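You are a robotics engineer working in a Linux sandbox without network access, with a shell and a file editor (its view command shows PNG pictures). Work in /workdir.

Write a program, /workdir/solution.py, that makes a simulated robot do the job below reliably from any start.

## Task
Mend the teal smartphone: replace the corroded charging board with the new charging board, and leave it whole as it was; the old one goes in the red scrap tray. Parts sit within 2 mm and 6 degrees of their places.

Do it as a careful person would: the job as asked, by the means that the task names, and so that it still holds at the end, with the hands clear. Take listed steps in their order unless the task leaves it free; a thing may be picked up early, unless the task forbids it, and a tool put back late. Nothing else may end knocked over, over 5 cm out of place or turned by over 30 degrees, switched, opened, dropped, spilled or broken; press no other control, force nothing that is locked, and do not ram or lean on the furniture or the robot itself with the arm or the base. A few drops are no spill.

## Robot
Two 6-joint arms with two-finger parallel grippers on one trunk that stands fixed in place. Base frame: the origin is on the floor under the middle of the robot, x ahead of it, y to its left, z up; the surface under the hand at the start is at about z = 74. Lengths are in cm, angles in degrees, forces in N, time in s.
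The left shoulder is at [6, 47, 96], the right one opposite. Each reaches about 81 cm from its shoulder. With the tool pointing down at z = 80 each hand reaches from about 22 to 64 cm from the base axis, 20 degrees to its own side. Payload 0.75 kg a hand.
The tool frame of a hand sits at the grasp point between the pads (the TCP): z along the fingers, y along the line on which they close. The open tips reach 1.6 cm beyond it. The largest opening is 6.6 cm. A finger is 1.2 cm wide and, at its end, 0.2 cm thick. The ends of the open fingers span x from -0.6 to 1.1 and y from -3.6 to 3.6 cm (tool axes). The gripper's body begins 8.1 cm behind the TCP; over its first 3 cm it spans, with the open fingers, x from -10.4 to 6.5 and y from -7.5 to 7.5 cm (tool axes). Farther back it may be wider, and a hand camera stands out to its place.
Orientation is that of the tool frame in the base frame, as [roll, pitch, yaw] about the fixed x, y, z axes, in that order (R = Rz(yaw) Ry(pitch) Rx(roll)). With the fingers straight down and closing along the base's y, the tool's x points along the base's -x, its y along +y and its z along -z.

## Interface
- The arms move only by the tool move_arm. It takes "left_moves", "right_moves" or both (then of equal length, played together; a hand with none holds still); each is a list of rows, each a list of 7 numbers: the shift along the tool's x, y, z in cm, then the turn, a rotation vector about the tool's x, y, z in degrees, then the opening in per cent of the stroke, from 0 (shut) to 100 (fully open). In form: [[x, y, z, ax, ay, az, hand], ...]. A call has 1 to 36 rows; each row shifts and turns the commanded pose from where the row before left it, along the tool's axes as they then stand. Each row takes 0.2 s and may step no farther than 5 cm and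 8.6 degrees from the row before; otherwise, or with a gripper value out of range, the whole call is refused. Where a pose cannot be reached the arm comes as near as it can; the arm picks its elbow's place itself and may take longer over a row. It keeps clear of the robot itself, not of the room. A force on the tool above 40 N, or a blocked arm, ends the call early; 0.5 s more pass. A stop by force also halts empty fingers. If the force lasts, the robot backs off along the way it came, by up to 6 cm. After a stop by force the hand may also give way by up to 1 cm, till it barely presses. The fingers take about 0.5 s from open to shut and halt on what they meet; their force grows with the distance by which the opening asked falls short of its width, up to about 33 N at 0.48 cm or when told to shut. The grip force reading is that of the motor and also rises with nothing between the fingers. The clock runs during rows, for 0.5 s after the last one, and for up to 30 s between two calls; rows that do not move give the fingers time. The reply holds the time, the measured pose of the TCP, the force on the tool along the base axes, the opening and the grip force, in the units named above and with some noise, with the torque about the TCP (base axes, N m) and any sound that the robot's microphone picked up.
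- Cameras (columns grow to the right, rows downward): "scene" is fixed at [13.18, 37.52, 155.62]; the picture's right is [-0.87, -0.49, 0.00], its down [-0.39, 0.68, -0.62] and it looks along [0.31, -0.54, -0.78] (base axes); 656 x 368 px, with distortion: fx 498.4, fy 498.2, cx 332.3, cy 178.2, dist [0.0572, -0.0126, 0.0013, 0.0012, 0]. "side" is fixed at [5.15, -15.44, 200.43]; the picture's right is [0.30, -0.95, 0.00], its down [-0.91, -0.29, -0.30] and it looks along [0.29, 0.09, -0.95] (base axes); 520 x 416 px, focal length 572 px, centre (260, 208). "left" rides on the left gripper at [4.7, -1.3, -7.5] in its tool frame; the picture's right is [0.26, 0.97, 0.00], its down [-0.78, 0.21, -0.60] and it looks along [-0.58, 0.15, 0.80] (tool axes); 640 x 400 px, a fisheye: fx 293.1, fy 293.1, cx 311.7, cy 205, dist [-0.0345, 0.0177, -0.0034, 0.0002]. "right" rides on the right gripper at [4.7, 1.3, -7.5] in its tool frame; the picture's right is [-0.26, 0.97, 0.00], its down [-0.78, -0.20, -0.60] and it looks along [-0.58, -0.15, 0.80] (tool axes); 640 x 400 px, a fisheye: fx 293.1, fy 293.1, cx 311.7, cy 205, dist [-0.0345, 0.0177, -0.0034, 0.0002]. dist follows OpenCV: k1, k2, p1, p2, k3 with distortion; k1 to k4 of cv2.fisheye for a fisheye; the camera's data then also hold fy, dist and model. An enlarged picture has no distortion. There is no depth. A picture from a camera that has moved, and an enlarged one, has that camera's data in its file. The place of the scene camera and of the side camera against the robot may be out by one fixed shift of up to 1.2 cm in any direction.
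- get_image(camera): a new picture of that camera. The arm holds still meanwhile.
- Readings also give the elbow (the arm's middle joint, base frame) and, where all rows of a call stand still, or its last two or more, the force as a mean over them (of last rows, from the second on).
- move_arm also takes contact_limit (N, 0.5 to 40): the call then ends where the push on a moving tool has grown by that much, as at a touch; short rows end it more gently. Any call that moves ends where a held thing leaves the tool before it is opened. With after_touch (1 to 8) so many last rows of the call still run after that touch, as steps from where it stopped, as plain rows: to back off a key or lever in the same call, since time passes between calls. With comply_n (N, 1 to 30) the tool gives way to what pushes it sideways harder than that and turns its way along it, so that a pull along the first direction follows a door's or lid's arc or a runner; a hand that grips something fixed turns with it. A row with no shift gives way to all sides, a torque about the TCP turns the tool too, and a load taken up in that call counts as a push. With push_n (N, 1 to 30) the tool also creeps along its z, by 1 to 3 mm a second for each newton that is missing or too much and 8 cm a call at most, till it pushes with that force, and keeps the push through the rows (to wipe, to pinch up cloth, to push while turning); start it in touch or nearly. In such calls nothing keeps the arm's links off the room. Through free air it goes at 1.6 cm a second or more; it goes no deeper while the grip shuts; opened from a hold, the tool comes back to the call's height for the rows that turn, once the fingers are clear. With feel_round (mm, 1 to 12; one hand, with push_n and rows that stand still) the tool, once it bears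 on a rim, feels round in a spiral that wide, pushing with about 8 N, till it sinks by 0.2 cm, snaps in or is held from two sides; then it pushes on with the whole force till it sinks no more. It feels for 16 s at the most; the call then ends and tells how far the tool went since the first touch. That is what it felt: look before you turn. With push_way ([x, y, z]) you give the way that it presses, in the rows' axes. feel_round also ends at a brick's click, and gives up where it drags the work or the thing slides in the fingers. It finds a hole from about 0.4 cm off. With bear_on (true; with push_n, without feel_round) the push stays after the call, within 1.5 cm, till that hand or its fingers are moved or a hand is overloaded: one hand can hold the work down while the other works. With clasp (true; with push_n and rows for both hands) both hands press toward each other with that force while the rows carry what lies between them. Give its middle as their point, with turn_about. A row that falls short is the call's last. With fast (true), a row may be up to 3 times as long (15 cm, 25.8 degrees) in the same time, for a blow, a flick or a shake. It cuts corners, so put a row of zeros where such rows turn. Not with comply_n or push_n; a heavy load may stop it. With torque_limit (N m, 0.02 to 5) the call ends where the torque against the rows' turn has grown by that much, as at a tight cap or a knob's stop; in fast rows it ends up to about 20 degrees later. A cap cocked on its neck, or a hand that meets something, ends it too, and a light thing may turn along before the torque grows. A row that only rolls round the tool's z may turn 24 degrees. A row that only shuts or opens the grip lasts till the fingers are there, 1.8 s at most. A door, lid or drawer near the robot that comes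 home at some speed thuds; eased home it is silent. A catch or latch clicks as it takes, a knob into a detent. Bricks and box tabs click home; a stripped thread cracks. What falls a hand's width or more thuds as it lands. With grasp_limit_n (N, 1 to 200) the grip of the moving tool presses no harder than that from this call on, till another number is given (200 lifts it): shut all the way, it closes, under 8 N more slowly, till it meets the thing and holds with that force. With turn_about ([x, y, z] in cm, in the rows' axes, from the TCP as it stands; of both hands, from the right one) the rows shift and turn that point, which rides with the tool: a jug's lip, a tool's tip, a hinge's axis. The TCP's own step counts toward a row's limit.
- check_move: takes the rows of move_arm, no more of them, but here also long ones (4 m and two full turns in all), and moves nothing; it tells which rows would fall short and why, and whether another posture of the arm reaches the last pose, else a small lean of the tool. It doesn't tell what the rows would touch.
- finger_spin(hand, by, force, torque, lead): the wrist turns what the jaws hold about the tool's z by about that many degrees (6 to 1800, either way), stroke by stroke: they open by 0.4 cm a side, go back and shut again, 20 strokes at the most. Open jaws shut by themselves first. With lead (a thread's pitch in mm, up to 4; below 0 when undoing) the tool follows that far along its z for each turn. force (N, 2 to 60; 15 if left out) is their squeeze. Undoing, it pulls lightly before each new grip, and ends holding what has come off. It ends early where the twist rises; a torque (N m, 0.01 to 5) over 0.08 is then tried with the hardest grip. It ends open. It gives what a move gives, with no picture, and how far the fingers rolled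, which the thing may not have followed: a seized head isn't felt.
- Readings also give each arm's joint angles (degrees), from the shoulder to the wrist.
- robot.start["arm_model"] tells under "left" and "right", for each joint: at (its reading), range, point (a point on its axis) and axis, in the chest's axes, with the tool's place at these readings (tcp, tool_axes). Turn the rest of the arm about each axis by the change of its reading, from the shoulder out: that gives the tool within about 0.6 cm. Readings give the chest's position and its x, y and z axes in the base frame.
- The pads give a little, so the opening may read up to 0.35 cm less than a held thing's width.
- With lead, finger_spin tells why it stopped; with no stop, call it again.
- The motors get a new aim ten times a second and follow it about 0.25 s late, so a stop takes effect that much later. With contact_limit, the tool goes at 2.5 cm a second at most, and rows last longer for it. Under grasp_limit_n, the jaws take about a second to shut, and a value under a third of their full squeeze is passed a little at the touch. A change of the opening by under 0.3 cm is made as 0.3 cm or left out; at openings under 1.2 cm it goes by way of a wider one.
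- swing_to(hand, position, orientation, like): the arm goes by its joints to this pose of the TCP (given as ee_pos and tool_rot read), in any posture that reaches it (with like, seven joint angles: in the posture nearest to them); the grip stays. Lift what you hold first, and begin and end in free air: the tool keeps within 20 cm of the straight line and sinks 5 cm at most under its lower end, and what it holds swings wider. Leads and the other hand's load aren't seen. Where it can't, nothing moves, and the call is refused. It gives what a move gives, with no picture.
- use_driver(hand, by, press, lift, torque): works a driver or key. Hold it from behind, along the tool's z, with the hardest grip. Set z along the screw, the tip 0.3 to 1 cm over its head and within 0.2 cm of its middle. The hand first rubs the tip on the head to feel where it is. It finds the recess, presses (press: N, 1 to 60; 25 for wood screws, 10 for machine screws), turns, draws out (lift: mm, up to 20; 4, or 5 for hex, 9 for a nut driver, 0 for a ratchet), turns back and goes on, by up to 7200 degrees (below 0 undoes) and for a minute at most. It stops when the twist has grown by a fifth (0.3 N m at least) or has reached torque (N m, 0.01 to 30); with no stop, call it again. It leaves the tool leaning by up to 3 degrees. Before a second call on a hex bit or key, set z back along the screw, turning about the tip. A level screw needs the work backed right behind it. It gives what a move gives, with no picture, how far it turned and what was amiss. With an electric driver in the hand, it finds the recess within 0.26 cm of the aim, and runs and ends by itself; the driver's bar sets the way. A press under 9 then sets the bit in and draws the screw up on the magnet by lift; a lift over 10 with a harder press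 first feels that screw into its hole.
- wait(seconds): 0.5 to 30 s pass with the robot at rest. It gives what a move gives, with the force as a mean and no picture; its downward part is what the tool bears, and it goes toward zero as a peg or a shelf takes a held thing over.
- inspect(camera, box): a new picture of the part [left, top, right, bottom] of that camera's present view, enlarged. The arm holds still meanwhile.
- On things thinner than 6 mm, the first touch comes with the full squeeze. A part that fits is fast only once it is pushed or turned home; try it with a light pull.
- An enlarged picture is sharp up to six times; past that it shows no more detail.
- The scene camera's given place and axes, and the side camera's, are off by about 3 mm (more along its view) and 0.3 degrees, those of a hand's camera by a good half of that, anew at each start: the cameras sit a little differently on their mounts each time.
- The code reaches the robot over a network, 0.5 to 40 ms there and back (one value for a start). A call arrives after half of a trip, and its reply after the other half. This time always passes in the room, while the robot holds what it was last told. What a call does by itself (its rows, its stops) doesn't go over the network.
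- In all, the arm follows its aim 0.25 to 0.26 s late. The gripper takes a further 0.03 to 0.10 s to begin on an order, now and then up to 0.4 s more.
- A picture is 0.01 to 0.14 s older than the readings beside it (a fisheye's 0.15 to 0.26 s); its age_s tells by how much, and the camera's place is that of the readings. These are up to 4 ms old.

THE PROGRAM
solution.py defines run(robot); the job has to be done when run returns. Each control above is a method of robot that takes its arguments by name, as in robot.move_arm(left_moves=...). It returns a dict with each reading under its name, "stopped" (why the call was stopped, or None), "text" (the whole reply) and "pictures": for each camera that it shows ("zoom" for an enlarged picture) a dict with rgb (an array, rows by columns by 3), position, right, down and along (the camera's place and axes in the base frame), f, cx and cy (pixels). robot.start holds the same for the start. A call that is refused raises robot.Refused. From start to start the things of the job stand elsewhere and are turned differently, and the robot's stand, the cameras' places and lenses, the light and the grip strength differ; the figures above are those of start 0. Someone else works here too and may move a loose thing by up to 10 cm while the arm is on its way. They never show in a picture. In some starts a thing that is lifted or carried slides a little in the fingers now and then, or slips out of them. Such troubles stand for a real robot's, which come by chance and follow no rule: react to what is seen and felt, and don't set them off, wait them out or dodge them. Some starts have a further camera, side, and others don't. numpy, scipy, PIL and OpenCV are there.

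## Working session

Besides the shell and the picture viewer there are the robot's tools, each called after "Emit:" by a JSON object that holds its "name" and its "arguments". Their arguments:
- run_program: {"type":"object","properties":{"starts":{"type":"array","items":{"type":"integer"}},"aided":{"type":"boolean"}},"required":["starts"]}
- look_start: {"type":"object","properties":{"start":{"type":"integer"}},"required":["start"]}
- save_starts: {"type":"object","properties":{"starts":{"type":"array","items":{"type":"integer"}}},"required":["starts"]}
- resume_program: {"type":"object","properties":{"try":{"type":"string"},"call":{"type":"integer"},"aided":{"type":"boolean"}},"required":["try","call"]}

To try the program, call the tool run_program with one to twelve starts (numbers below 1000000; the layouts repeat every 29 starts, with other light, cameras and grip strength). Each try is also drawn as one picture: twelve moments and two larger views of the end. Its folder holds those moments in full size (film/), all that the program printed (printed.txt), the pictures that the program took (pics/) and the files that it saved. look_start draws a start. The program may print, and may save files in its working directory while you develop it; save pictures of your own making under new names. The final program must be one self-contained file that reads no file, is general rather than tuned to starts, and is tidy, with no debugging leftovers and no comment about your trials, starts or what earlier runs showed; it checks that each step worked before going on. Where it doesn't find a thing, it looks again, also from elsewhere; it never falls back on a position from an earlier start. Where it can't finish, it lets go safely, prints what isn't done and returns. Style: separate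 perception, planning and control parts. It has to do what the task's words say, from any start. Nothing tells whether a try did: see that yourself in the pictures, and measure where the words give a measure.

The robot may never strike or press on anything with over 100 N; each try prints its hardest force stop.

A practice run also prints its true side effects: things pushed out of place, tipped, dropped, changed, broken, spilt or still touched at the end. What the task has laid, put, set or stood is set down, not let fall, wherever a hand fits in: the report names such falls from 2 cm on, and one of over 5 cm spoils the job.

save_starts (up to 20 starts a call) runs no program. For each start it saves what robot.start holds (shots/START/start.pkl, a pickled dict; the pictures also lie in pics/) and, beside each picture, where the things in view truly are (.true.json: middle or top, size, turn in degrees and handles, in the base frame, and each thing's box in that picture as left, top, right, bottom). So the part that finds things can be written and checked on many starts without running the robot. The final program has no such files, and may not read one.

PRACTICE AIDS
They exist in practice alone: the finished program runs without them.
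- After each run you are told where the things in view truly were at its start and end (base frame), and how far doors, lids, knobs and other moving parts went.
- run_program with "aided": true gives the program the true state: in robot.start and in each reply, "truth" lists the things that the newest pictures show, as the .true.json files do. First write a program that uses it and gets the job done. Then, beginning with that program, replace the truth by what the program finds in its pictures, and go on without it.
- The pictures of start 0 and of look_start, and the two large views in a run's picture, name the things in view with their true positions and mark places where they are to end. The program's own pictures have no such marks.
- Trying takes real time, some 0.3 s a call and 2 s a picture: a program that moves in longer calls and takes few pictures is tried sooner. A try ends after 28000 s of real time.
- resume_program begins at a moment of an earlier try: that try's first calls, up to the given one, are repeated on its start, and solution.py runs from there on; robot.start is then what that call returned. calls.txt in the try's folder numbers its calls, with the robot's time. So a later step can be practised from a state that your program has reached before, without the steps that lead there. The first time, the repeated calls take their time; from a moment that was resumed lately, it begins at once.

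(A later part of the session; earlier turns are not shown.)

```bash
cd /workdir; ls; wc -l src/*.py; cat dev.json; cat src/k_handling.py
```

```text
dev.json
pics
runs
shots
solution.py
src
start0
tools
view
    73 src/a_base.py
    92 src/b_solid.py
    63 src/c_models.py
   379 src/d_vision.py
    61 src/f_kin.py
    89 src/g_arm.py
   170 src/h_hand.py
   247 src/i_bench.py
   248 src/j_plan.py
   385 src/k_handling.py
   217 src/l_repair.py
    16 src/z_run.py
  2040 total
{}
class Handling:
    """Looking for things, and taking, setting down, seating and pressing one part."""

    def __init__(self, robot):
        self.robot, self.bench, self.space = robot, Bench(), FreeSpace()
        self.arms, self.hands, self.active = [Arm(robot, side) for side in ("right", "left")], [], None

    # ---- getting about

    def cruise(self, part=None):
        """The height of the finger tips at which they, and a part that may swing in them, pass over everything."""
        top = max(apply(thing.pose, thing.corners())[:, 2].max() for thing in self.bench.known() if thing is not part)
        if part and part.hand:
            corners = apply(part.pose, part.corners()) - part.hand.tip[:3, 3]
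            swing = 0.15 * np.linalg.norm(corners[:, :2], axis=1).max()
            return max(top + 0.9, min(top + 0.9 + swing, BENCH + 4.6)) - corners[:, 2].min()
        return top + 1.5

    def retire(self, hand):
        """Take an empty hand up and to its own side, out of the other's way."""
        if self.bench.held_by(hand) is None:
            hand.rise(max(0.0, 8 - hand.tip[2, 3]), pace=2.0)
            hand.arm.stand_aside()

    def use(self, hand):
        if self.active not in (None, hand):
            self.retire(self.active)
        self.active = hand
        if not hand.oriented:
            self.orient(hand)

    # ---- looking

    def orient(self, hand):
        """Find how a hand's camera sits and, where it can, the holder; gives the views that showed the holder."""
        bench, views = self.bench, []
        hand.arm.opening = 100.0
        body = Body([solid for thing in [bench.holder, *bench.phone()] for solid in thing.body.solids])
        shoulder = apply(hand.base, hand.arm.chain.shoulder)
        heading = np.degrees(np.arctan2(-shoulder[1], -shoulder[0]))
        for back, height, yaw in ((5, 14, 0), (15, 9, 0), (12, 14, heading), (18, 7, heading), (8, 18, -heading / 2)):
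            hand.travel(vantage(hand, turn([0, 0, yaw]) @ [-back, 0, 0], height, attitude(yaw)), height)
            if hand.clarity < 0.86:
                hand.calibrate()
            view = hand.look()
            for place in likely_places(view, body, 0.0, np.zeros(2), 8, count=2, yaws=range(-12, 13, 4)):
                hand.correct(place)
                view.pose = hand.camera
                if bench.anchor(hand, view, 1.2):
                    views.append(view)
                    break
                hand.correct(inverse(place))
                view.pose = hand.camera
            if views and hand.clarity >= 0.86:
                break
        hand.oriented = True
        return views

    def search(self, thing, near):
        """Look for a thing from one place after another, and more closely at what may be it."""
        bench, thing.lost, thing.seated = self.bench, True, False
        load = bench.held_by(self.active)
        hands = [self.active] + [hand for hand in self.hands if hand is not self.active and not load]
        height, lean = (self.cruise(load), load.lean) if load else (7.0, 0)
        stances = [(0, lean), (90, lean), (-90, lean)] + ([] if load else [(0, -25)])
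        best = 0.42, None
        for hand, tip, middle in lookouts(hands, self.space, near, height, stances):
            self.use(hand)
            hand.arm.opening = 0.0 if load else 100.0
            hand.travel(tip, min(height, 6))
            view = hand.look()
            if np.linalg.norm(tip[:2, 3]) < 14:
                bench.anchor(hand, view, 0.7)
            spots = []
            for score, place in bench.identify(hand, view, thing, bench.guesses(view, thing, middle, 15)):
                spot = apply(place, thing.body.middle)
                new = all(np.linalg.norm(spot - old) > 1 for old in spots)
                if new and score > 0.15 and best[0] < 0.62 and len(spots) < 3:
                    spots.append(spot)
                    closer = hand.look(apply(place, thing.corners(1.0)))
                    best = best_of([best] + [bench.rate(hand, closer, thing, guess)
                                             for guess in [place, *bench.guesses(closer, thing, spot[:2], 1.5)]])
                    log("search", thing.name, tip, score, spot, best[0], best[1])  # DEV
            if best[0] >= 0.62:
                break
        if best[1] is None:
            raise Trouble(f"the {thing.name} is not to be seen")
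        thing.place, thing.lost = best[1], False
        truth()  # DEV

    def phone_view(self, hand, point=None):
        """A picture of the part of the phone round a point or the fingers, by which the hand's pose is corrected."""
        middle = np.clip(hand.tip[:3, 3] if point is None else point, [-4, -1, 0.5], [2, 1, 0.5])
        view = hand.look([middle + (x, y, 0) for x in (-4.2, 4.2) for y in (-4.6, 4.6)])
        if not self.bench.anchor(hand, view, 0.3 if hand.tip[2, 3] < 2.5 else 0.7):
            raise Trouble("the holder is not to be seen")
        return view

    def watch(self, hand, part, reach):
        """Look at a part under the fingers; it may be off by reach."""
        bench = self.bench
        if part.over_holder:
            view = self.phone_view(hand)
            latched = part.seated and part.presses
            found = latched or bench.measure(hand, view, part, 0.4 * reach, 5 * reach, 0.1 * reach, 1.5 * reach)
            found = found or part.seated or reach < 0.5
        else:
            view = hand.look(apply(part.place, part.corners(reach + 0.2)))
            found = bench.measure(hand, view, part, reach, 10 * reach, 0.4 * reach, 1.5 * reach, close_up=True)
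            resemblance = bench.resembles(hand, view, part)
            log("resembles", part.name, resemblance)  # DEV
            found = resemblance > 0.7 or found and (reach < 0.5 or resemblance > 0.25)
        if not found:
            part.lost = True
            raise Trouble(f"the {part.name} is not where it was")

    def spot_is_clear(self, hand, part, place):
        """Look, from beside it, whether the bench is still bare where a held part is to go."""
        outline = footprint(part, place, 0.2)
        tip = place @ inverse(part.in_hand)
        tip[2, 3] = self.cruise(part)
        hand.travel(sidelong(hand, part, tip, outline, self.space), tip[2, 3])
        points, marked = marks_on_bench(hand.look(), sum(self.bench.surroundings(hand), []), outline.mean(0), 9)
        inside = Delaunay(outline).find_simplex(points[:, :2]) >= 0
        log("spot check", part.name, int(inside.sum()), int((marked & inside).sum()), int(marked.sum()))  # DEV
        if (marked & inside).sum() < 8:
            return True
        self.space.block(points[marked])
        return False

    # ---- handling one part

    def pick(self, part, hand, grip, lean, play):
        self.use(hand)
        part.grip, part.lean = grip, lean
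        hand.arm.opening = min(100.0, 100 * (grip.width + play) / STROKE)
        clear = part.body.high[2] - grip.point[2] + 0.4
        hand.travel(raised(part.place @ part.hold, clear + 2.2), self.cruise())
        self.watch(hand, part, 1.0)
        hand.go(raised(part.place @ part.hold, clear + 0.2), pace=1.0)
        for _ in range(2):
            self.approach(hand, part, clear, 0.15)
            if np.abs(self.grip_error(hand, part)[:2]).max() < 0.13:
                break
        grip.misses += 1
        if part.over_holder:
            self.reach_in(hand, part)
        else:
            self.stand_by(hand, part, play)
        hand.grip(0, part.squeeze)
        log("grip", lean, part.grips.index(grip), play, self.grip_error(hand, part), hand)  # DEV
        too_high = part.seated and -self.grip_error(hand, part)[2] > 0.17 + 0.05 * part.misses
        if too_high or not self.grips(hand, part):
            self.adjust_grip(hand, part)
            raise Trouble(f"the fingers did not close well on the {part.name}")
        for other in part.grips:
            other.misses = 0
        taken = step_of(inverse(part.place @ part.hold) @ hand.tip) * [1, 0, 1, 0, 1, 0]
        part.hand, part.in_hand, part.seated = hand, inverse(part.hold @ nudge(taken)), False
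        start = hand.tip
        for height, pace in ((0.45, 0.15), (1.0, 0.2), (2.0, 0.35), (3.0, 0.5), (4.0, 0.5)):
            hand.go(raised(start, height), pace, learn=0.0)
            log("lift", height, hand.tip[:3, 3] - start[:3, 3])  # DEV
            if hand.tip[2, 3] - start[2, 3] > 0.6:
                return self.check_grip(part)
        raise Trouble(f"the {part.name} does not come loose")

    def drag(self, part):
        """Slide a part over the bench, under the shut finger tips, to where it can be gripped."""
        hand, tip, shift = drag_plan(self.bench, self.space, part, self.hands)
        on_part = inverse(part.place) @ tip
        self.use(hand)
        hand.arm.opening = 100.0
        hand.travel(raised(tip, 2.0), self.cruise())
        self.bench.measure(hand, hand.look(apply(part.place, part.corners(1.2))), part, 1.0, 10, 0.1, 1.0)
        hand.grip(0)
        hand.settle(raised(part.place @ on_part, 0.4), [(0, 0, 0)], 0.2, 0.2)
        hand.touch()
        log("drag", part.name, shift, hand)  # DEV
        hand.slide(shift)
        log("dragged", hand)  # DEV
        hand.rise(1.5, pace=0.3)
        part.move(pose(shift))
        for grip in part.grips:
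            grip.misses = 0
        self.search(part, part.middle)

    def grips(self, hand, part):
        return abs(hand.arm.gap - (part.grip.width - 0.1)) < 0.2

    def check_grip(self, part):
        if not self.grips(part.hand, part):
            raise Trouble(f"the {part.name} slipped out of the fingers")

    def adjust_grip(self, hand, part):
        """After a grip that closed on something else, aim a little higher; after one that missed, a little lower."""
        if part.seated:
            part.grip.point[2] += 0.05 * np.sign(hand.arm.gap - part.grip.width)
        hand.grip(max(part.grip.width, hand.arm.gap) + 0.5)

    def grip_error(self, hand, part):
        """How far the finger tips are from their place on a part: along them, across them and downward."""
        level = inverse(part.grip.hold(0))
        return (level @ inverse(part.place) @ hand.tip - level @ part.hold)[:3, 3]

    def approach(self, hand, part, height, upright):
        points = [(0, sign * part.grip.width / 2, 0) for sign in (-1, 1)]
        hand.settle(raised(part.place @ part.hold, height), points, 0.12, upright, tries=3)
        self.watch(hand, part, 0.3)
        log("pick", part.name, height, self.grip_error(hand, part), hand)  # DEV

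    def reach_in(self, hand, part):
        """Bring the open fingers to a part in the phone, by sight."""
        for tries_left in range(4, -1, -1):
            self.approach(hand, part, 0.0, 0.06)
            if (np.abs(self.grip_error(hand, part)) < [0.2, 0.2, 0.08]).all() or not tries_left:
                hand.relax()
                log("relaxed", self.grip_error(hand, part))  # DEV
                if (np.abs(self.grip_error(hand, part)) < [0.25, 0.25, 0.12]).all():
                    return

    def stand_by(self, hand, part, play):
        """Stand the open fingers down on either side of a part, which tells just how low it lies."""
        def above_sole(height):
            return raised(part.place @ part.hold, part.sole - part.grip.point[2] + height)

        for attempt in range(4):
            if attempt:
                hand.rise(0.4, pace=0.2)
            hand.settle(above_sole(0.3), [(0, 0, 0)], min(0.15, play / 6), 0.2, 3)
            hand.touch()
            sole = apply(part.place, [*part.grip.point[:2], part.sole])
            rise = hand.lowest - sole[2]
            log("touch", rise, hand)  # DEV
            if rise > 0.25 + 0.07 * part.misses:
                hand.rise(0.5, pace=0.2)
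                break
            if rise > -0.3:
                sight = sole - hand.camera[:3, 3]
                part.move(pose(sight * rise / sight[2]))
            if part.step or rise <= -0.3:
                hand.settle(above_sole(part.step), [(0, 0, 0)], 0.2, 0.08)
            else:
                hand.ease()
            view = hand.look(apply(part.place, part.corners(0.7)))
            if not any(self.bench.measure(hand, view, part, reach, 10 * reach, 0.01, 0.5) for reach in (0.3, 0.8)):
                hand.rise(1.2, pace=0.3, rest=2)
                self.watch(hand, part, 1.0)
                if attempt < 2:
                    continue
                break
            log("eased", hand.lowest - sole[2] - rise, self.grip_error(hand, part), hand)  # DEV
            if (np.abs(self.grip_error(hand, part)[:2]) < np.array([0.25, 0.45]) + 0.05 * attempt).all():
                return
        raise Trouble(f"the fingers do not come down beside the {part.name}")

    def let_go(self, hand, part, play):
        part.place, part.hand = part.pose, None
        hand.grip(part.grip.width + play)

    def tip_for(self, part, place, tilt=0.0):
        """The pose of the finger tips that puts a held part at a pose, or stands it there on its edge by a tilt."""
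        tip = place @ inverse(part.in_hand) @ pose(rotation=turn([0, -tilt, 0]))
        level, tilted = (apply(where, part.corners())[:, 2].min() for where in (place, tip @ part.in_hand))
        return raised(tip, level - tilted)

    def set_down(self, part, place, slack, tilt=0.0):
        """Set a held part down at a pose; False if it meets something higher above that than the slack."""
        hand, tip = part.hand, self.tip_for(part, place, tilt)
        hand.travel(raised(tip, 1.2), self.cruise(part))
        self.check_grip(part)
        hand.step(raised(tip, 0.25), learn=0.0)
        hand.touch()
        rise = hand.tip[2, 3] - tip[2, 3]
        log("set", part.name, rise, hand)  # DEV
        if rise > slack:
            hand.rise(1.5, pace=0.4)
            return False
        hand.correct(pose([0, 0, min(rise, 0.5)]))
        hand.ease()
        self.let_go(hand, part, 1.2)
        part.place = pose((part.middle - apply(place, part.body.middle)) * [1, 1, 0]) @ place
        hand.rise(0.8, pace=0.3)
        hand.rise(2.4, rest=2)
        self.watch(hand, part, 0.7)
        log("lies", part.name, part.middle, yaw_of(part.place), tilt_of(part.place))  # DEV
        return True

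    def misfit(self, part):
        """How far the lower corners of a part are beside their seat in the phone at most, and above it on the whole."""
        errors = apply(inverse(self.bench.frame.place) @ part.pose, part.base()) - part.base()
        log("   misfit", errors.mean(0))  # DEV
        return np.array([np.linalg.norm(errors[:, :2], axis=1).max(), errors[:, 2].mean()])

    def check_slide(self, part):
        """See from close up whether a narrow part has slid along the fingers, which a wider picture does not tell."""
        hand, before = part.hand, part.in_hand
        if not part.wide:
            view = hand.look(apply(part.pose, part.corners(0.7)))
            self.bench.measure(hand, view, part, 0.5, 5, 0.3, 1.0, close_up=True)
            slide = (apply(part.in_hand, part.body.middle) - apply(before, part.body.middle))[2]
            log("slide", slide)  # DEV
            if abs(slide) < 0.15:
                part.in_hand = before

    def find_in_fingers(self, part, view, reaches):
        """Correct the pose of a held part by a view; it may have slid in the fingers or swung round them."""
        hand, before = part.hand, part.in_hand
        for reach, swing in [(reach, 0) for reach in reaches] + [(1.0, swing) for swing in (7, -7, 14, -14)]:
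            part.in_hand = pose(rotation=turn([0, swing, 0])) @ before
            if self.bench.measure(hand, view, part, reach, 10 * reach, 0.1 * reach, 3 * reach):
                return
        part.in_hand = before
        raise Trouble(f"the {part.name} is not to be seen in the fingers")

    def seat(self, part):
        """Line a held part up just above its seat, and let it go."""
        bench, hand = self.bench, part.hand
        above = bench.frame.place @ inverse(part.in_hand)
        above[2, 3] = self.cruise(part)
        hand.travel(above, above[2, 3])
        self.check_slide(part)
        for attempt in range(15):
            self.check_grip(part)
            self.find_in_fingers(part, self.phone_view(hand), (0.4, 1.0) if attempt == 0 else (0.2, 0.5, 1.0))
            log("seat", part.name, step_of(inverse(part.hold) @ inverse(part.in_hand)))  # DEV
            if (self.misfit(part) < [0.06 + 0.004 * attempt, part.hover + 0.12]).all():
                hand.relax()
                if (self.misfit(part) < [0.09 + 0.004 * attempt, part.hover + 0.2]).all():
                    self.let_go(hand, part, part.play)
                    return hand.rise(0.6, pace=0.2)
            points = apply(part.in_hand, part.base())
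            goal = raised(bench.frame.place, part.hover) @ inverse(part.in_hand)
            if attempt % 5:
                hand.settle(goal, points, 0.05, 0.1, tries=5)
            else:
                hand.arm.offset[0] = 0.0
                hand.settle(raised(goal, 0.4), points, 0.15, 0.1, tries=2)
        raise Trouble(f"the {part.name} cannot be lined up with its seat")

    def locate(self, hand, part):
        """Find from its sides just how a part lies on the phone or the holder; False if it is not to be seen there."""
        bench, sightings = self.bench, []
        guess = part.place  # DEV
        hand.arm.opening = 100.0
        for tip in side_views(hand, part.middle):
            hand.travel(tip, 2.6)
            view = self.phone_view(hand, part.middle)
            if any(bench.measure(hand, view, part, reach, 12 * reach, 0.3 * reach, 6 * reach) for reach in (0.4, 1.2)):
                sightings.append((view, part.middle, bench.surroundings(hand, [part])))
            log("side", yaw_of(tip), len(sightings), part.middle - apply(guess, part.body.middle), yaw_of(part.place), tilt_of(part.place))  # DEV
            if len(sightings) == part.sides:
                triangulate(part, sightings)
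                return True
        return False

    def is_seated(self, hand, part, slack):
        """Draw the hand back and look whether a part lies in its seat, or loose on its catch, within the slack."""
        hand.rise(max(0.0, 2.6 - hand.tip[2, 3]))
        part.place, part.seated = self.bench.frame.place.copy(), False
        part.lost = not self.locate(hand, part)
        log("check", part.name, not part.lost, tilt_of(part.place))  # DEV
        part.seated = not part.lost and (self.misfit(part) < [slack + 0.08, slack + 0.25 * bool(part.presses)]).all()
        truth()  # DEV
        if part.seated:
            part.place = self.bench.frame.place.copy()
        return part.seated

    def press(self, hand, part, point):
        """Push on a point of a part with the shut finger tips, till it snaps home."""
        top = self.bench.frame.place @ pose(point)
        lean = easiest_lean(hand, lambda lean: [top @ pose(rotation=attitude(0, lean))])[0]
        slant = np.sin(np.radians(lean))
        spot = top @ pose([0.3 * np.sign(slant), 0, 0.5 * abs(slant)], attitude(0, lean))
        hand.arm.opening, snaps = 0.0, hand.arm.snaps
        hand.travel(raised(spot, 1.5), self.cruise())
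        hand.grip(0)
        self.phone_view(hand)
        hand.settle(raised(spot, 0.5), [(0, 0, 0)], 0.1, 0.15)
        hand.touch()
        log("press", lean, hand.tip[:3, 3] - spot[:3, 3], hand)  # DEV
        if hand.arm.snaps <= snaps:
            hand.bear(32)
        log("pressed", hand.tip[:3, 3] - spot[:3, 3])  # DEV
        hand.rise(0.8, pace=0.3)
```

```bash
cd /workdir; cat src/j_plan.py src/l_repair.py
```

```text
# ----------------------------------------------------------------------------- planning

REACH = 57.0
LEANS = (0, 5, -5, 10, -10, 15, -15, 20, -20, 25, -25, 30, -30)


def easiest_lean(hand, tips):
    """The least lean with which a hand reaches all the poses tips(lean) at ease, and by how much it overreaches."""
    best = 0, np.inf
    for lean in LEANS:
        if best[1] <= np.interp(abs(lean), [15, 20, 25], [-0.7, 0.3, 2.0]):
            break
        excess = max((hand.stretch(tip) for tip in tips(lean)), default=0) - REACH
        if excess < best[1] - 0.3:
            best = lean, excess
    return best


def lean_for(hand, grip, places):
    return easiest_lean(hand, lambda lean: [place @ grip.hold(lean) for place in places])


def opening_for(bench, part, grip):
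    """By how much more than its width the fingers may open round a part, and how much that hampers the grip."""
    if part.seated:
        return part.play, 0.0
    for play, cost in ((part.play if part.over_holder else 1.4, 0.0), (0.8, 1.0), (0.5, 4.0)):
        points = apply(part.place, grip.cover(min(play, STROKE - grip.width)))
        excess = (bench.ground(points, part) - points[:, 2]).max()
        if excess < 0.05:
            return play, cost
    return 0.5, 12.0 + 10 * excess


def grip_plan(bench, part, hands, takers, goals):
    """The cost of taking a part so that one of the takers brings it to the goals, and (hand, grip, lean, play)."""
    best = np.inf, None
    for grip in part.grips[:1] if part.seated else part.grips:
        play, hindrance = opening_for(bench, part, grip)
        for hand, direct in itertools.product(hands, (True, False)):
            cost = hindrance + 5 * grip.misses * (not part.seated) + 3 * (hand is not hands[0]) + 6 * (not direct)
            if cost < best[0] and (not direct or grip is part.grips[0] and hand in takers):
                lean, excess = lean_for(hand, grip, [part.place, *goals] if direct else [part.place])
                cost += abs(lean) / 20 + 2 * max(excess, 0) + 6 * max(excess - 1.5, 0)
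                if cost < best[0] and excess < 3:
                    best = cost, (hand, grip, lean, play)
    return best


def drag_plan(bench, space, part, hands):
    """For a part that cannot be gripped as it lies: a hand, the pose of its shut tips on it, and a freeing shift."""
    free, grip = space.without(part, bench.known()), part.grips[0]
    points = grid_over(footprint(part, part.place, 0.2))
    top = apply(part.place, [*part.body.middle[:2], part.body.high[2]])
    shifts = [turn([0, 0, heading]) @ [length, 0, 0] for length in (3, 5, 7, 9) for heading in range(0, 360, 30)]
    for shift in sorted(shifts, key=lambda shift: np.linalg.norm(shift) + 60 * space.clutter(free, points + shift)):
        after, beyond = pose(shift) @ part.place, pose(1.2 * shift) @ part.place
        if any(lean_for(hand, grip, [beyond])[1] < 0.3 and hand.stretch(after @ grip.hold(0)) < np.inf
               for hand in hands):
            for lean, hand, yaw in itertools.product((0, -15, 15, -30, 30, -45, 45), hands, (0, 45, -45)):
                tip = Grip(top, yaw, 0).hold(lean)
                if all(hand.stretch(pose(way) @ tip) < REACH + 1 for way in ([-1, 0, 0], [0, 0, 2], shift)):
                    return hand, tip, shift
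    raise Trouble(f"the {part.name} lies out of reach")


def vantage(hand, point, height, rotation=attitude()):
    """A pose in reach from which the camera looks down on a point, or on the bench as near to it as can be."""
    tip = pose([*point[:2], height], rotation)
    chain = hand.arm.chain
    for _ in range(40):
        tip[:3, 3] += hand.base[:3, 0] * max(0.0, 0.5 - chain.room(hand.tool_for(tip)))
        if chain.stretch(hand.tool_for(tip)) < REACH:
            break
        toward = (apply(hand.base, chain.shoulder) - tip[:3, 3]) * [1, 1, 0]
        tip[:3, 3] += toward / np.linalg.norm(toward)
    return tip


def side_views(hand, point):
    """Poses from which to look at a point from different sides: the present side first, then the easiest."""
    def station(yaw):
        return vantage(hand, point - turn([0, 0, yaw]) @ [2.5, 0, 0], 3.2, attitude(yaw))

    def effort(yaw):
        return hand.stretch(station(yaw)) + 10 * np.linalg.norm((station(yaw)[:3, 3] - point)[:2])

    present = 90 * round(wrap(yaw_of(hand.tip) + 180) / 90)
    easiest = min((-90, 90), key=effort)
    yaws = (present, 0, -present) if present else (0, easiest, -easiest)
    return [station(yaw) for yaw in yaws if effort(yaw) < np.inf]


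def lookouts(hands, space, near, height, stances):
    """Hands with poses from which to look over the bench, round a point first, and the middle of what each adds."""
    def inset(spots):
        """Counts in the strip before the trunk, which lies in too deep a shadow to be on the map."""
        return np.maximum(space.inset(spots), space.inset(spots + [7, 0]))

    points = np.array(list(itertools.product(np.arange(-36, 22, 2.0), np.arange(-34, 35, 2.0), [BENCH])))
    points = points[inset(points[:, :2]) > -2]
    distance = np.linalg.norm(points[:, :2] - near[:2], axis=1)
    weights = np.exp(-distance ** 2 / 18) + 0.2 * (distance < 12) + 0.004
    stations = []
    for hand, x, y, (yaw, lean) in itertools.product(hands, range(-30, 13, 3), range(-28, 29, 4), stances):
        tip, chain = pose([x, y, height], attitude(yaw, lean)), hand.arm.chain
        if chain.stretch(hand.tool_for(tip)) < REACH and chain.room(hand.tool_for(tip)) > 0.5 and inset(tip[:2, 3]) > 3:
            local = apply(inverse(tip @ inverse(TIP) @ hand.mount), points)
            seen = hand.lens.holds(hand.lens.project(local), 30)
            seen &= in_sight(hand.mount, OPEN_FINGERS, apply(hand.mount, local))
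            quality = seen * np.clip((32 - np.linalg.norm(local, axis=1)) / 14, 0, 1)
            ease = (1.0 if hand is hands[0] else 0.4) * (1.0 if (yaw, lean) == stances[0] else 0.8)
            stations.append((hand, tip, quality, ease))
    for _ in range(12):
        ranked = sorted(stations, key=lambda station: -station[3] * weights @ station[2])
        for hand, tip, quality, _ in ranked:
            if hand.stretch(tip) < np.inf:
                yield hand, tip, np.average(points[:, :2], 0, weights * quality + 1e-12)
                weights = weights * (1 - 0.9 * quality)
                break


def grid_over(outline):
    """Points on the bench top that fill a rectangle."""
    along, across = (share.reshape(-1, 1) for share in np.meshgrid(*[np.linspace(0, 1, 12)] * 2))
    points = outline[0] + along * (outline[1] - outline[0]) + across * (outline[3] - outline[0])
    return np.c_[points, np.full(len(points), BENCH)]


def sidelong(hand, part, tip, outline, space):
    """A pose near a given one from which the camera sees most of a rectangle on the bench, past the held part."""
    points, best = grid_over(outline), (-np.inf, tip)
    for back in (-4, -2, 0, 2, 4):
        for side in (-8, -5, 0, 5, 8):
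            option = pose(turn([0, 0, yaw_of(tip) + 180]) @ [back, side, 0]) @ tip
            motion = option @ inverse(hand.tip)
            camera = motion @ hand.camera
            scene = [(body, motion @ place) for body, place in [(part.body, part.pose), *hand.fingers()]]
            seen = in_sight(camera, scene, points) & hand.lens.holds(hand.lens.project(apply(inverse(camera), points)))
            score = seen.mean() - 0.01 * np.hypot(back, side)
            over_bench = space.inset(option[:2, 3]) > min(5, space.inset(tip[:2, 3]))
            if score > best[0] and over_bench and hand.stretch(option) < REACH + 1:
                best = score, option
    return best[1]


def footprint(part, place, margin):
    """The outline, on the bench, of a part with the fingers opened on it."""
    points = np.r_[part.corners(), part.grip.cover(1.0), part.grips[0].cover(1.0)]
    (x0, y0), (x1, y1) = points.min(0)[:2] - margin, points.max(0)[:2] + margin
    return apply(place, [(x0, y0, 0), (x1, y0, 0), (x1, y1, 0), (x0, y1, 0)])[:, :2]


def on_bench(part, spot, yaw, level=BENCH):
    return pose([*spot, level], yaw=yaw) @ pose(-np.r_[part.body.middle[:2], part.body.low[2]])


class FreeSpace:
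    """A map of the bench top that was seen to be bare, with the places set aside for parts."""

    RADIUS, CELL = 36.0, 0.25

    def __init__(self):
        self.line = np.arange(-int(self.RADIUS / self.CELL), int(self.RADIUS / self.CELL) + 1) * self.CELL
        self.bare = np.zeros((len(self.line),) * 2, bool)
        self.blocked = np.zeros(self.bare.shape, np.uint8)
        self.spots, self.border = {}, np.zeros((1, 3))

    def add(self, view):
        self.bare |= bare_bench(view, np.zeros(2), self.RADIUS, self.CELL)
        self.border = ConvexHull(np.r_[self.line[np.argwhere(self.bare)[:, ::-1]], HOLDER.corners[:, :2]]).equations

    def inset(self, points):
        """How far points are, at least, from the edge of the bench."""
        return -(points @ self.border[:, :2].T + self.border[:, 2]).max(-1)

    def block(self, points):
        """Note that something lies on these points."""
        for cell in np.rint(points[:, :2] / self.CELL + len(self.line) // 2).astype(int).tolist():
            cv2.circle(self.blocked, cell, 4, 1, -1)

    def paint(self, mask, outline, origin, value):
        cv2.fillConvexPoly(mask, cv2.convexHull(np.rint(outline / self.CELL + origin).astype(np.int32)), value)

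    def without(self, part, things):
        """The cells that a part may cover."""
        free = cv2.erode(self.bare.astype(np.uint8) & ~self.blocked, np.ones((3, 3)), borderValue=0)
        outlines = [footprint(other, place, 0.3) for other, place in self.spots.items() if other is not part]
        outlines += [apply(thing.pose, thing.corners(1.0))[:, :2] for thing in things
                     if thing is not part and not thing.hand]
        for outline in outlines:
            self.paint(free, outline, len(free) // 2, 0)
        return free

    def clutter(self, free, points):
        """The share of some points that do not lie in free cells."""
        column, row = np.clip(np.rint(points[:, :2] / self.CELL).astype(int) + len(free) // 2, 0, len(free) - 1).T
        return 1 - free[row, column].mean()

    def find(self, part, things, reachers, near, margin):
        """A pose on the bare bench for a part, close to a point and in reach of each (hand, hold)."""
        taken, options = 1.0 - self.without(part, things).astype(np.float32), []
        spots = np.stack(np.meshgrid(self.line, self.line), -1)
        remoteness = np.linalg.norm(spots - near[:2], axis=2) + 1.5 * np.maximum(6 - self.inset(spots), 0)
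        for heading in (0, 90, -90):
            yaw = heading - part.grips[0].yaw
            place, stamp = on_bench(part, (0, 0), yaw), np.zeros((81, 81), np.uint8)
            self.paint(stamp, footprint(part, place, margin), 40, 1)
            cost = remoteness + abs(heading) / 15
            cost[cv2.filter2D(taken, -1, stamp.astype(np.float32), borderType=cv2.BORDER_REPLICATE) > 0.5] = np.inf
            for hand, hold in reachers:
                chain, tool = hand.arm.chain, hand.tool_for(place @ hold)
                offset = hand.base[:3, :3] @ (apply(tool, chain.wrist) - chain.shoulder)
                stretch = np.hypot(np.linalg.norm(spots + offset[:2], axis=2), offset[2])
                room = chain.room(tool) + spots @ hand.base[:2, 0]
                cost += 4 * np.maximum(stretch - (REACH - 2), 0) + np.maximum(2 - room, 0)
                cost[(stretch > REACH + 1) | (stretch < 28) | (room < 0.2)] = np.inf
            while cost.min() < np.inf:
                spot = spots.reshape(-1, 2)[cost.argmin()]
                place = on_bench(part, spot, yaw)
                if all(hand.stretch(place @ hold) < np.inf for hand, hold in reachers):
                    options.append((cost.min(), place))
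                    break
                cost[np.linalg.norm(spots - spot, axis=2) < 2] = np.inf
        return min(options, key=lambda option: option[0])[1] if options else None


def tray_plan(tray, part, hands):
    """The hand, the place in the tray and the lean of the fingers with which a part is best laid there."""
    grip = part.grips[0]
    fingers = [(x, y, -2.6) for x in (-1.3, 1.3) for y in np.array([-1, 1]) * (grip.width / 2 + 2.0)]
    options = []
    for x, y, yaw in itertools.product(np.arange(-4, 4.1), np.arange(-2, 2.1), range(-90, 91, 30)):
        place = on_bench(part, apply(tray.place, [x, y, 0])[:2], yaw, BENCH + 0.4)
        for lean in range(0, 41, 10):
            tip = place @ grip.hold(lean)
            outline = apply(inverse(tray.place), np.r_[apply(place, part.base()), apply(tip, fingers)])
            if (np.abs(outline[:, :2]) < TRAY.high[:2] - 0.9).all():
                for hand in hands:
                    excess = max(hand.arm.chain.stretch(hand.tool_for(raised(tip, 2))) - REACH, 0)
                    cost = 0.5 * np.hypot(x, y) + abs(yaw) / 60 + (lean / 10) ** 2 + 5 * excess
                    options.append((cost + 8 * (hand is not hands[0]), hand, place, lean))
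    for _, hand, place, lean in sorted(options, key=lambda option: option[0]):
        if hand.stretch(place @ grip.hold(lean)) < REACH + 2:
            return hand, place, lean
    raise Trouble("the scrap tray is out of reach")


TRIES = 5


class Repair(Handling):
    """The steps of the job.  Each goes on from the state that it finds, so it can be tried again."""

    failures = 0

    def steps(self):
        bench = self.bench
        return ([("look over the bench", self.survey, ())]
                + [(f"take out the {part.name}", self.take_out, (part,)) for part in bench.stack[::-1]]
                + [("put the corroded board in the scrap tray", self.scrap, (bench.old,))]
                + [(f"fit the {part.name}", self.install, (part,)) for part in [bench.new, *bench.stack]])

    def survey(self):
        bench = self.bench
        for arm in self.arms:
            arm.stand_aside()
        holder, views = find_holder({name: self.robot.get_image(camera=name)["pictures"][name]
                                     for name in self.robot.start["pictures"]})
        self.hands = sorted((Hand(arm, holder) for arm in self.arms), key=lambda hand: hand.distance(np.zeros(3)))
        main = self.active = self.hands[0]
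        close_views = self.orient(main)
        if not close_views:
            raise Trouble(f"the {main.side} hand's camera does not find the holder")
        for view in close_views + views:
            self.space.add(view)
        for thing, lift in ((bench.tray, 0.0), (bench.new, PEDESTAL)):
            rated = []
            for view in close_views + views:
                rated += bench.identify(main, view, thing, likely_places(view, thing.body, lift, np.zeros(2), 26))
            score, place = best_of(rated)
            log("survey", thing.name, score, place)  # DEV
            thing.place = place if score > 0.35 else None
            if score < 0.55:
                self.search(thing, thing.middle if score > 0.35 else np.zeros(2))
        bench.pad.place = bench.new.place.copy()
        self.hands.sort(key=lambda hand: hand.distance(np.zeros(3)) + 0.15 * hand.distance(bench.new.middle))
        self.reserve_spots()

    def reserve_spots(self):
        bench, main, grip = self.bench, self.hands[0], self.bench.new.grips[0]
        tray_hand = tray_plan(bench.tray, bench.old, self.hands)[0]
        if tray_hand is not main or lean_for(main, grip, [bench.new.place])[1] > 1.5:
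            self.reserve(bench.new, [(hand, grip.hold(15)) for hand in self.hands])
        for part in sorted(bench.stack, key=lambda part: -np.prod((part.body.high - part.body.low)[:2])):
            self.reserve(part, [(main, part.grip.hold(lean_for(main, part.grip, [part.place])[0]))])

    def reserve(self, part, reachers):
        """Set a place on the bench aside for a part, if there is one that the (hand, hold) pairs reach."""
        self.space.spots.pop(part, None)
        for margin in (0.5, 0.1):
            place = self.space.find(part, self.bench.known(), reachers, np.array([-10.0, 0.0]), margin)
            if place is not None:
                self.space.spots[part] = place
                log("spot", part.name, apply(place, part.body.middle), yaw_of(place), len(reachers))  # DEV
                return place
        return None

    def spot_for(self, part, reachers):
        """A place on the bench for a part, if need be one set aside for another part or seen to be taken before."""
        for relent in (lambda: None, self.space.spots.clear, lambda: self.space.blocked.fill(0)):
            relent()
            if self.reserve(part, reachers) is not None:
                return self.space.spots[part]
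        raise Trouble(f"there is no room on the bench for the {part.name}")

    def park(self, part, others=()):
        """Set a held part down on the bare bench, where its own hand and the other (hand, hold) pairs reach it."""
        hand, reachers = part.hand, [(part.hand, part.hold), *others]
        place = self.space.spots.get(part)
        for attempt in range(6):
            if attempt or place is None or any(one.stretch(place @ hold) > REACH + 1 for one, hold in reachers):
                place = self.spot_for(part, reachers)
            if self.spot_is_clear(hand, part, place):
                if self.set_down(part, place, 0.55 + 0.15 * attempt):
                    return
                self.space.block(grid_over(footprint(part, place, 0)))
        raise Trouble(f"no bare place is to be found for the {part.name}")

    def find(self, part):
        """Make sure where a part is that was lost, or that could not be taken from the holder."""
        if part.lost:
            self.search(part, part.middle)
        elif part.hand or not part.misses:
            return
        if part.over_holder and not (part.seated and part.presses):
            hand = min(self.hands, key=lambda hand: hand.distance(part.middle) + 3 * (hand is not self.active))
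            self.use(hand)
            self.locate(hand, part)
            part.seated = part.seated and (self.misfit(part) < [0.18, 0.15]).all()

    def take(self, part, takers, goals):
        """Pick a part up; if it lies awkwardly on the bench, slide it free first."""
        cost, plan = grip_plan(self.bench, part, self.hands, takers, goals)
        if cost > 18 and apply(part.place, part.base())[:, 2].min() < BENCH + 0.3:
            self.drag(part)
            cost, plan = grip_plan(self.bench, part, self.hands, takers, goals)
        if plan is None:
            raise Trouble(f"the {part.name} lies out of reach")
        self.pick(part, *plan)

    def bring(self, part, takers, goals):
        """Get a part into one of the hands that can take it to these poses, if need be by way of the bench."""
        grip = part.grips[0]
        for _ in range(3):
            if not part.hand:
                self.take(part, takers, goals)
            in_reach = all(part.hand.stretch(goal @ part.hold) < REACH + 2 for goal in goals)
            if part.hand in takers and part.grip is grip and in_reach:
                return
            hand = min(takers, key=lambda hand: lean_for(hand, grip, goals)[1] + (hand is not self.hands[0]))
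            self.park(part, [(hand, grip.hold(max(15, lean_for(hand, grip, goals)[0])))])
        raise Trouble(f"neither hand can bring the {part.name} to its place")

    def take_out(self, part):
        self.find(part)
        if not part.hand and part.over_holder:
            self.take(part, self.hands, [])
        if part.hand:
            self.park(part)

    def scrap(self, part):
        bench, tray = self.bench, self.bench.tray
        if tray.lost:
            self.search(tray, tray.middle)
        self.find(part)
        outline = apply(inverse(tray.place) @ part.place, part.base())[:, :2]
        if not part.hand and (np.abs(outline) < TRAY.high[:2]).all():
            return
        hand, place, lean = tray_plan(tray, part, self.hands)
        if bench.new in self.space.spots:
            self.space.spots[part] = self.space.spots[bench.new]
        self.bring(part, [hand], [])
        self.space.spots.pop(part, None)
        tip = self.tip_for(part, place, lean - part.lean)
        tip[2, 3] = self.cruise(part)
        hand.travel(tip, tip[2, 3])
        view = hand.look(apply(tray.place, tray.corners(1.0)))
        if not bench.measure(hand, view, tray, 1.5, 8, 0.3, 1.0) or bench.resembles(hand, view, tray) < 0.3:
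            tray.lost = True
            raise Trouble("the scrap tray is not where it was")
        tray.place = pose([*tray.place[:2, 3], 0], yaw=yaw_of(tray.place))
        _, place, lean = tray_plan(tray, part, [hand])
        if not self.set_down(part, place, 0.55 + 0.2 * self.failures, lean - part.lean):
            raise Trouble("the corroded board does not come down on the tray's floor")

    def install(self, part):
        if part.hand:
            self.park(part)
        self.find(part)
        self.bring(part, self.hands, [self.bench.frame.place])
        self.space.spots.pop(part, None)
        hand, snaps = part.hand, part.hand.arm.snaps
        self.seat(part)
        if not self.is_seated(hand, part, 0.095 + 0.02 * self.failures):
            raise Trouble(f"the {part.name} did not drop into its seat")
        for point in 2 * list(part.presses):
            if hand.arm.snaps <= snaps:
                self.press(hand, part, point)
        if part.presses and hand.arm.snaps <= snaps:
            part.seated = False
            raise Trouble(f"the {part.name} did not snap home")

    # ---- when a step goes wrong

    def attempt(self, step, *arguments):
        for self.failures in range(TRIES):
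            try:
                if self.failures:
                    self.recover()
                return step(*arguments)
            except Trouble as trouble:
                log("TROUBLE", trouble)  # DEV
                if self.failures == TRIES - 1:
                    raise
                print(f"Trying again: {trouble}.")

    def recover(self):
        """Bring the working hand to a safe height, and note whether it has lost what it held."""
        hand = self.active
        if hand is None:
            return
        part = self.bench.held_by(hand)
        if part and not self.grips(hand, part):
            part.place, part.hand, part.lost = part.pose, None, True
            part = None
        hand.arm.stopped, hand.arm.offset = None, np.zeros(6)
        if not part and hand.arm.gap > 0.3 and hand.arm.opening == 0:
            hand.grip(hand.arm.gap + 0.8)
        hand.rise(max(0.0, self.cruise(part) - hand.tip[2, 3]), pace=0.4)

    def finish(self):
        """Set down what is still held, and take the hands clear."""
        if self.active is None:
            return
        for action in (self.recover, self.unload, lambda: self.retire(self.active)):
            try:
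                action()
            except (Trouble, self.robot.Refused) as trouble:
                print(f"While letting go: {trouble}.")

    def unload(self):
        """Park a held part, or else lower it where it was taken from till it rests there."""
        hand = self.active
        part = self.bench.held_by(hand)
        if part is None:
            return
        try:
            self.park(part)
        except Trouble:
            self.recover()
            if part.hand:
                hand.travel(raised(self.tip_for(part, part.place), 0.8), self.cruise(part))
                hand.touch()
                self.let_go(hand, part, part.play)
```

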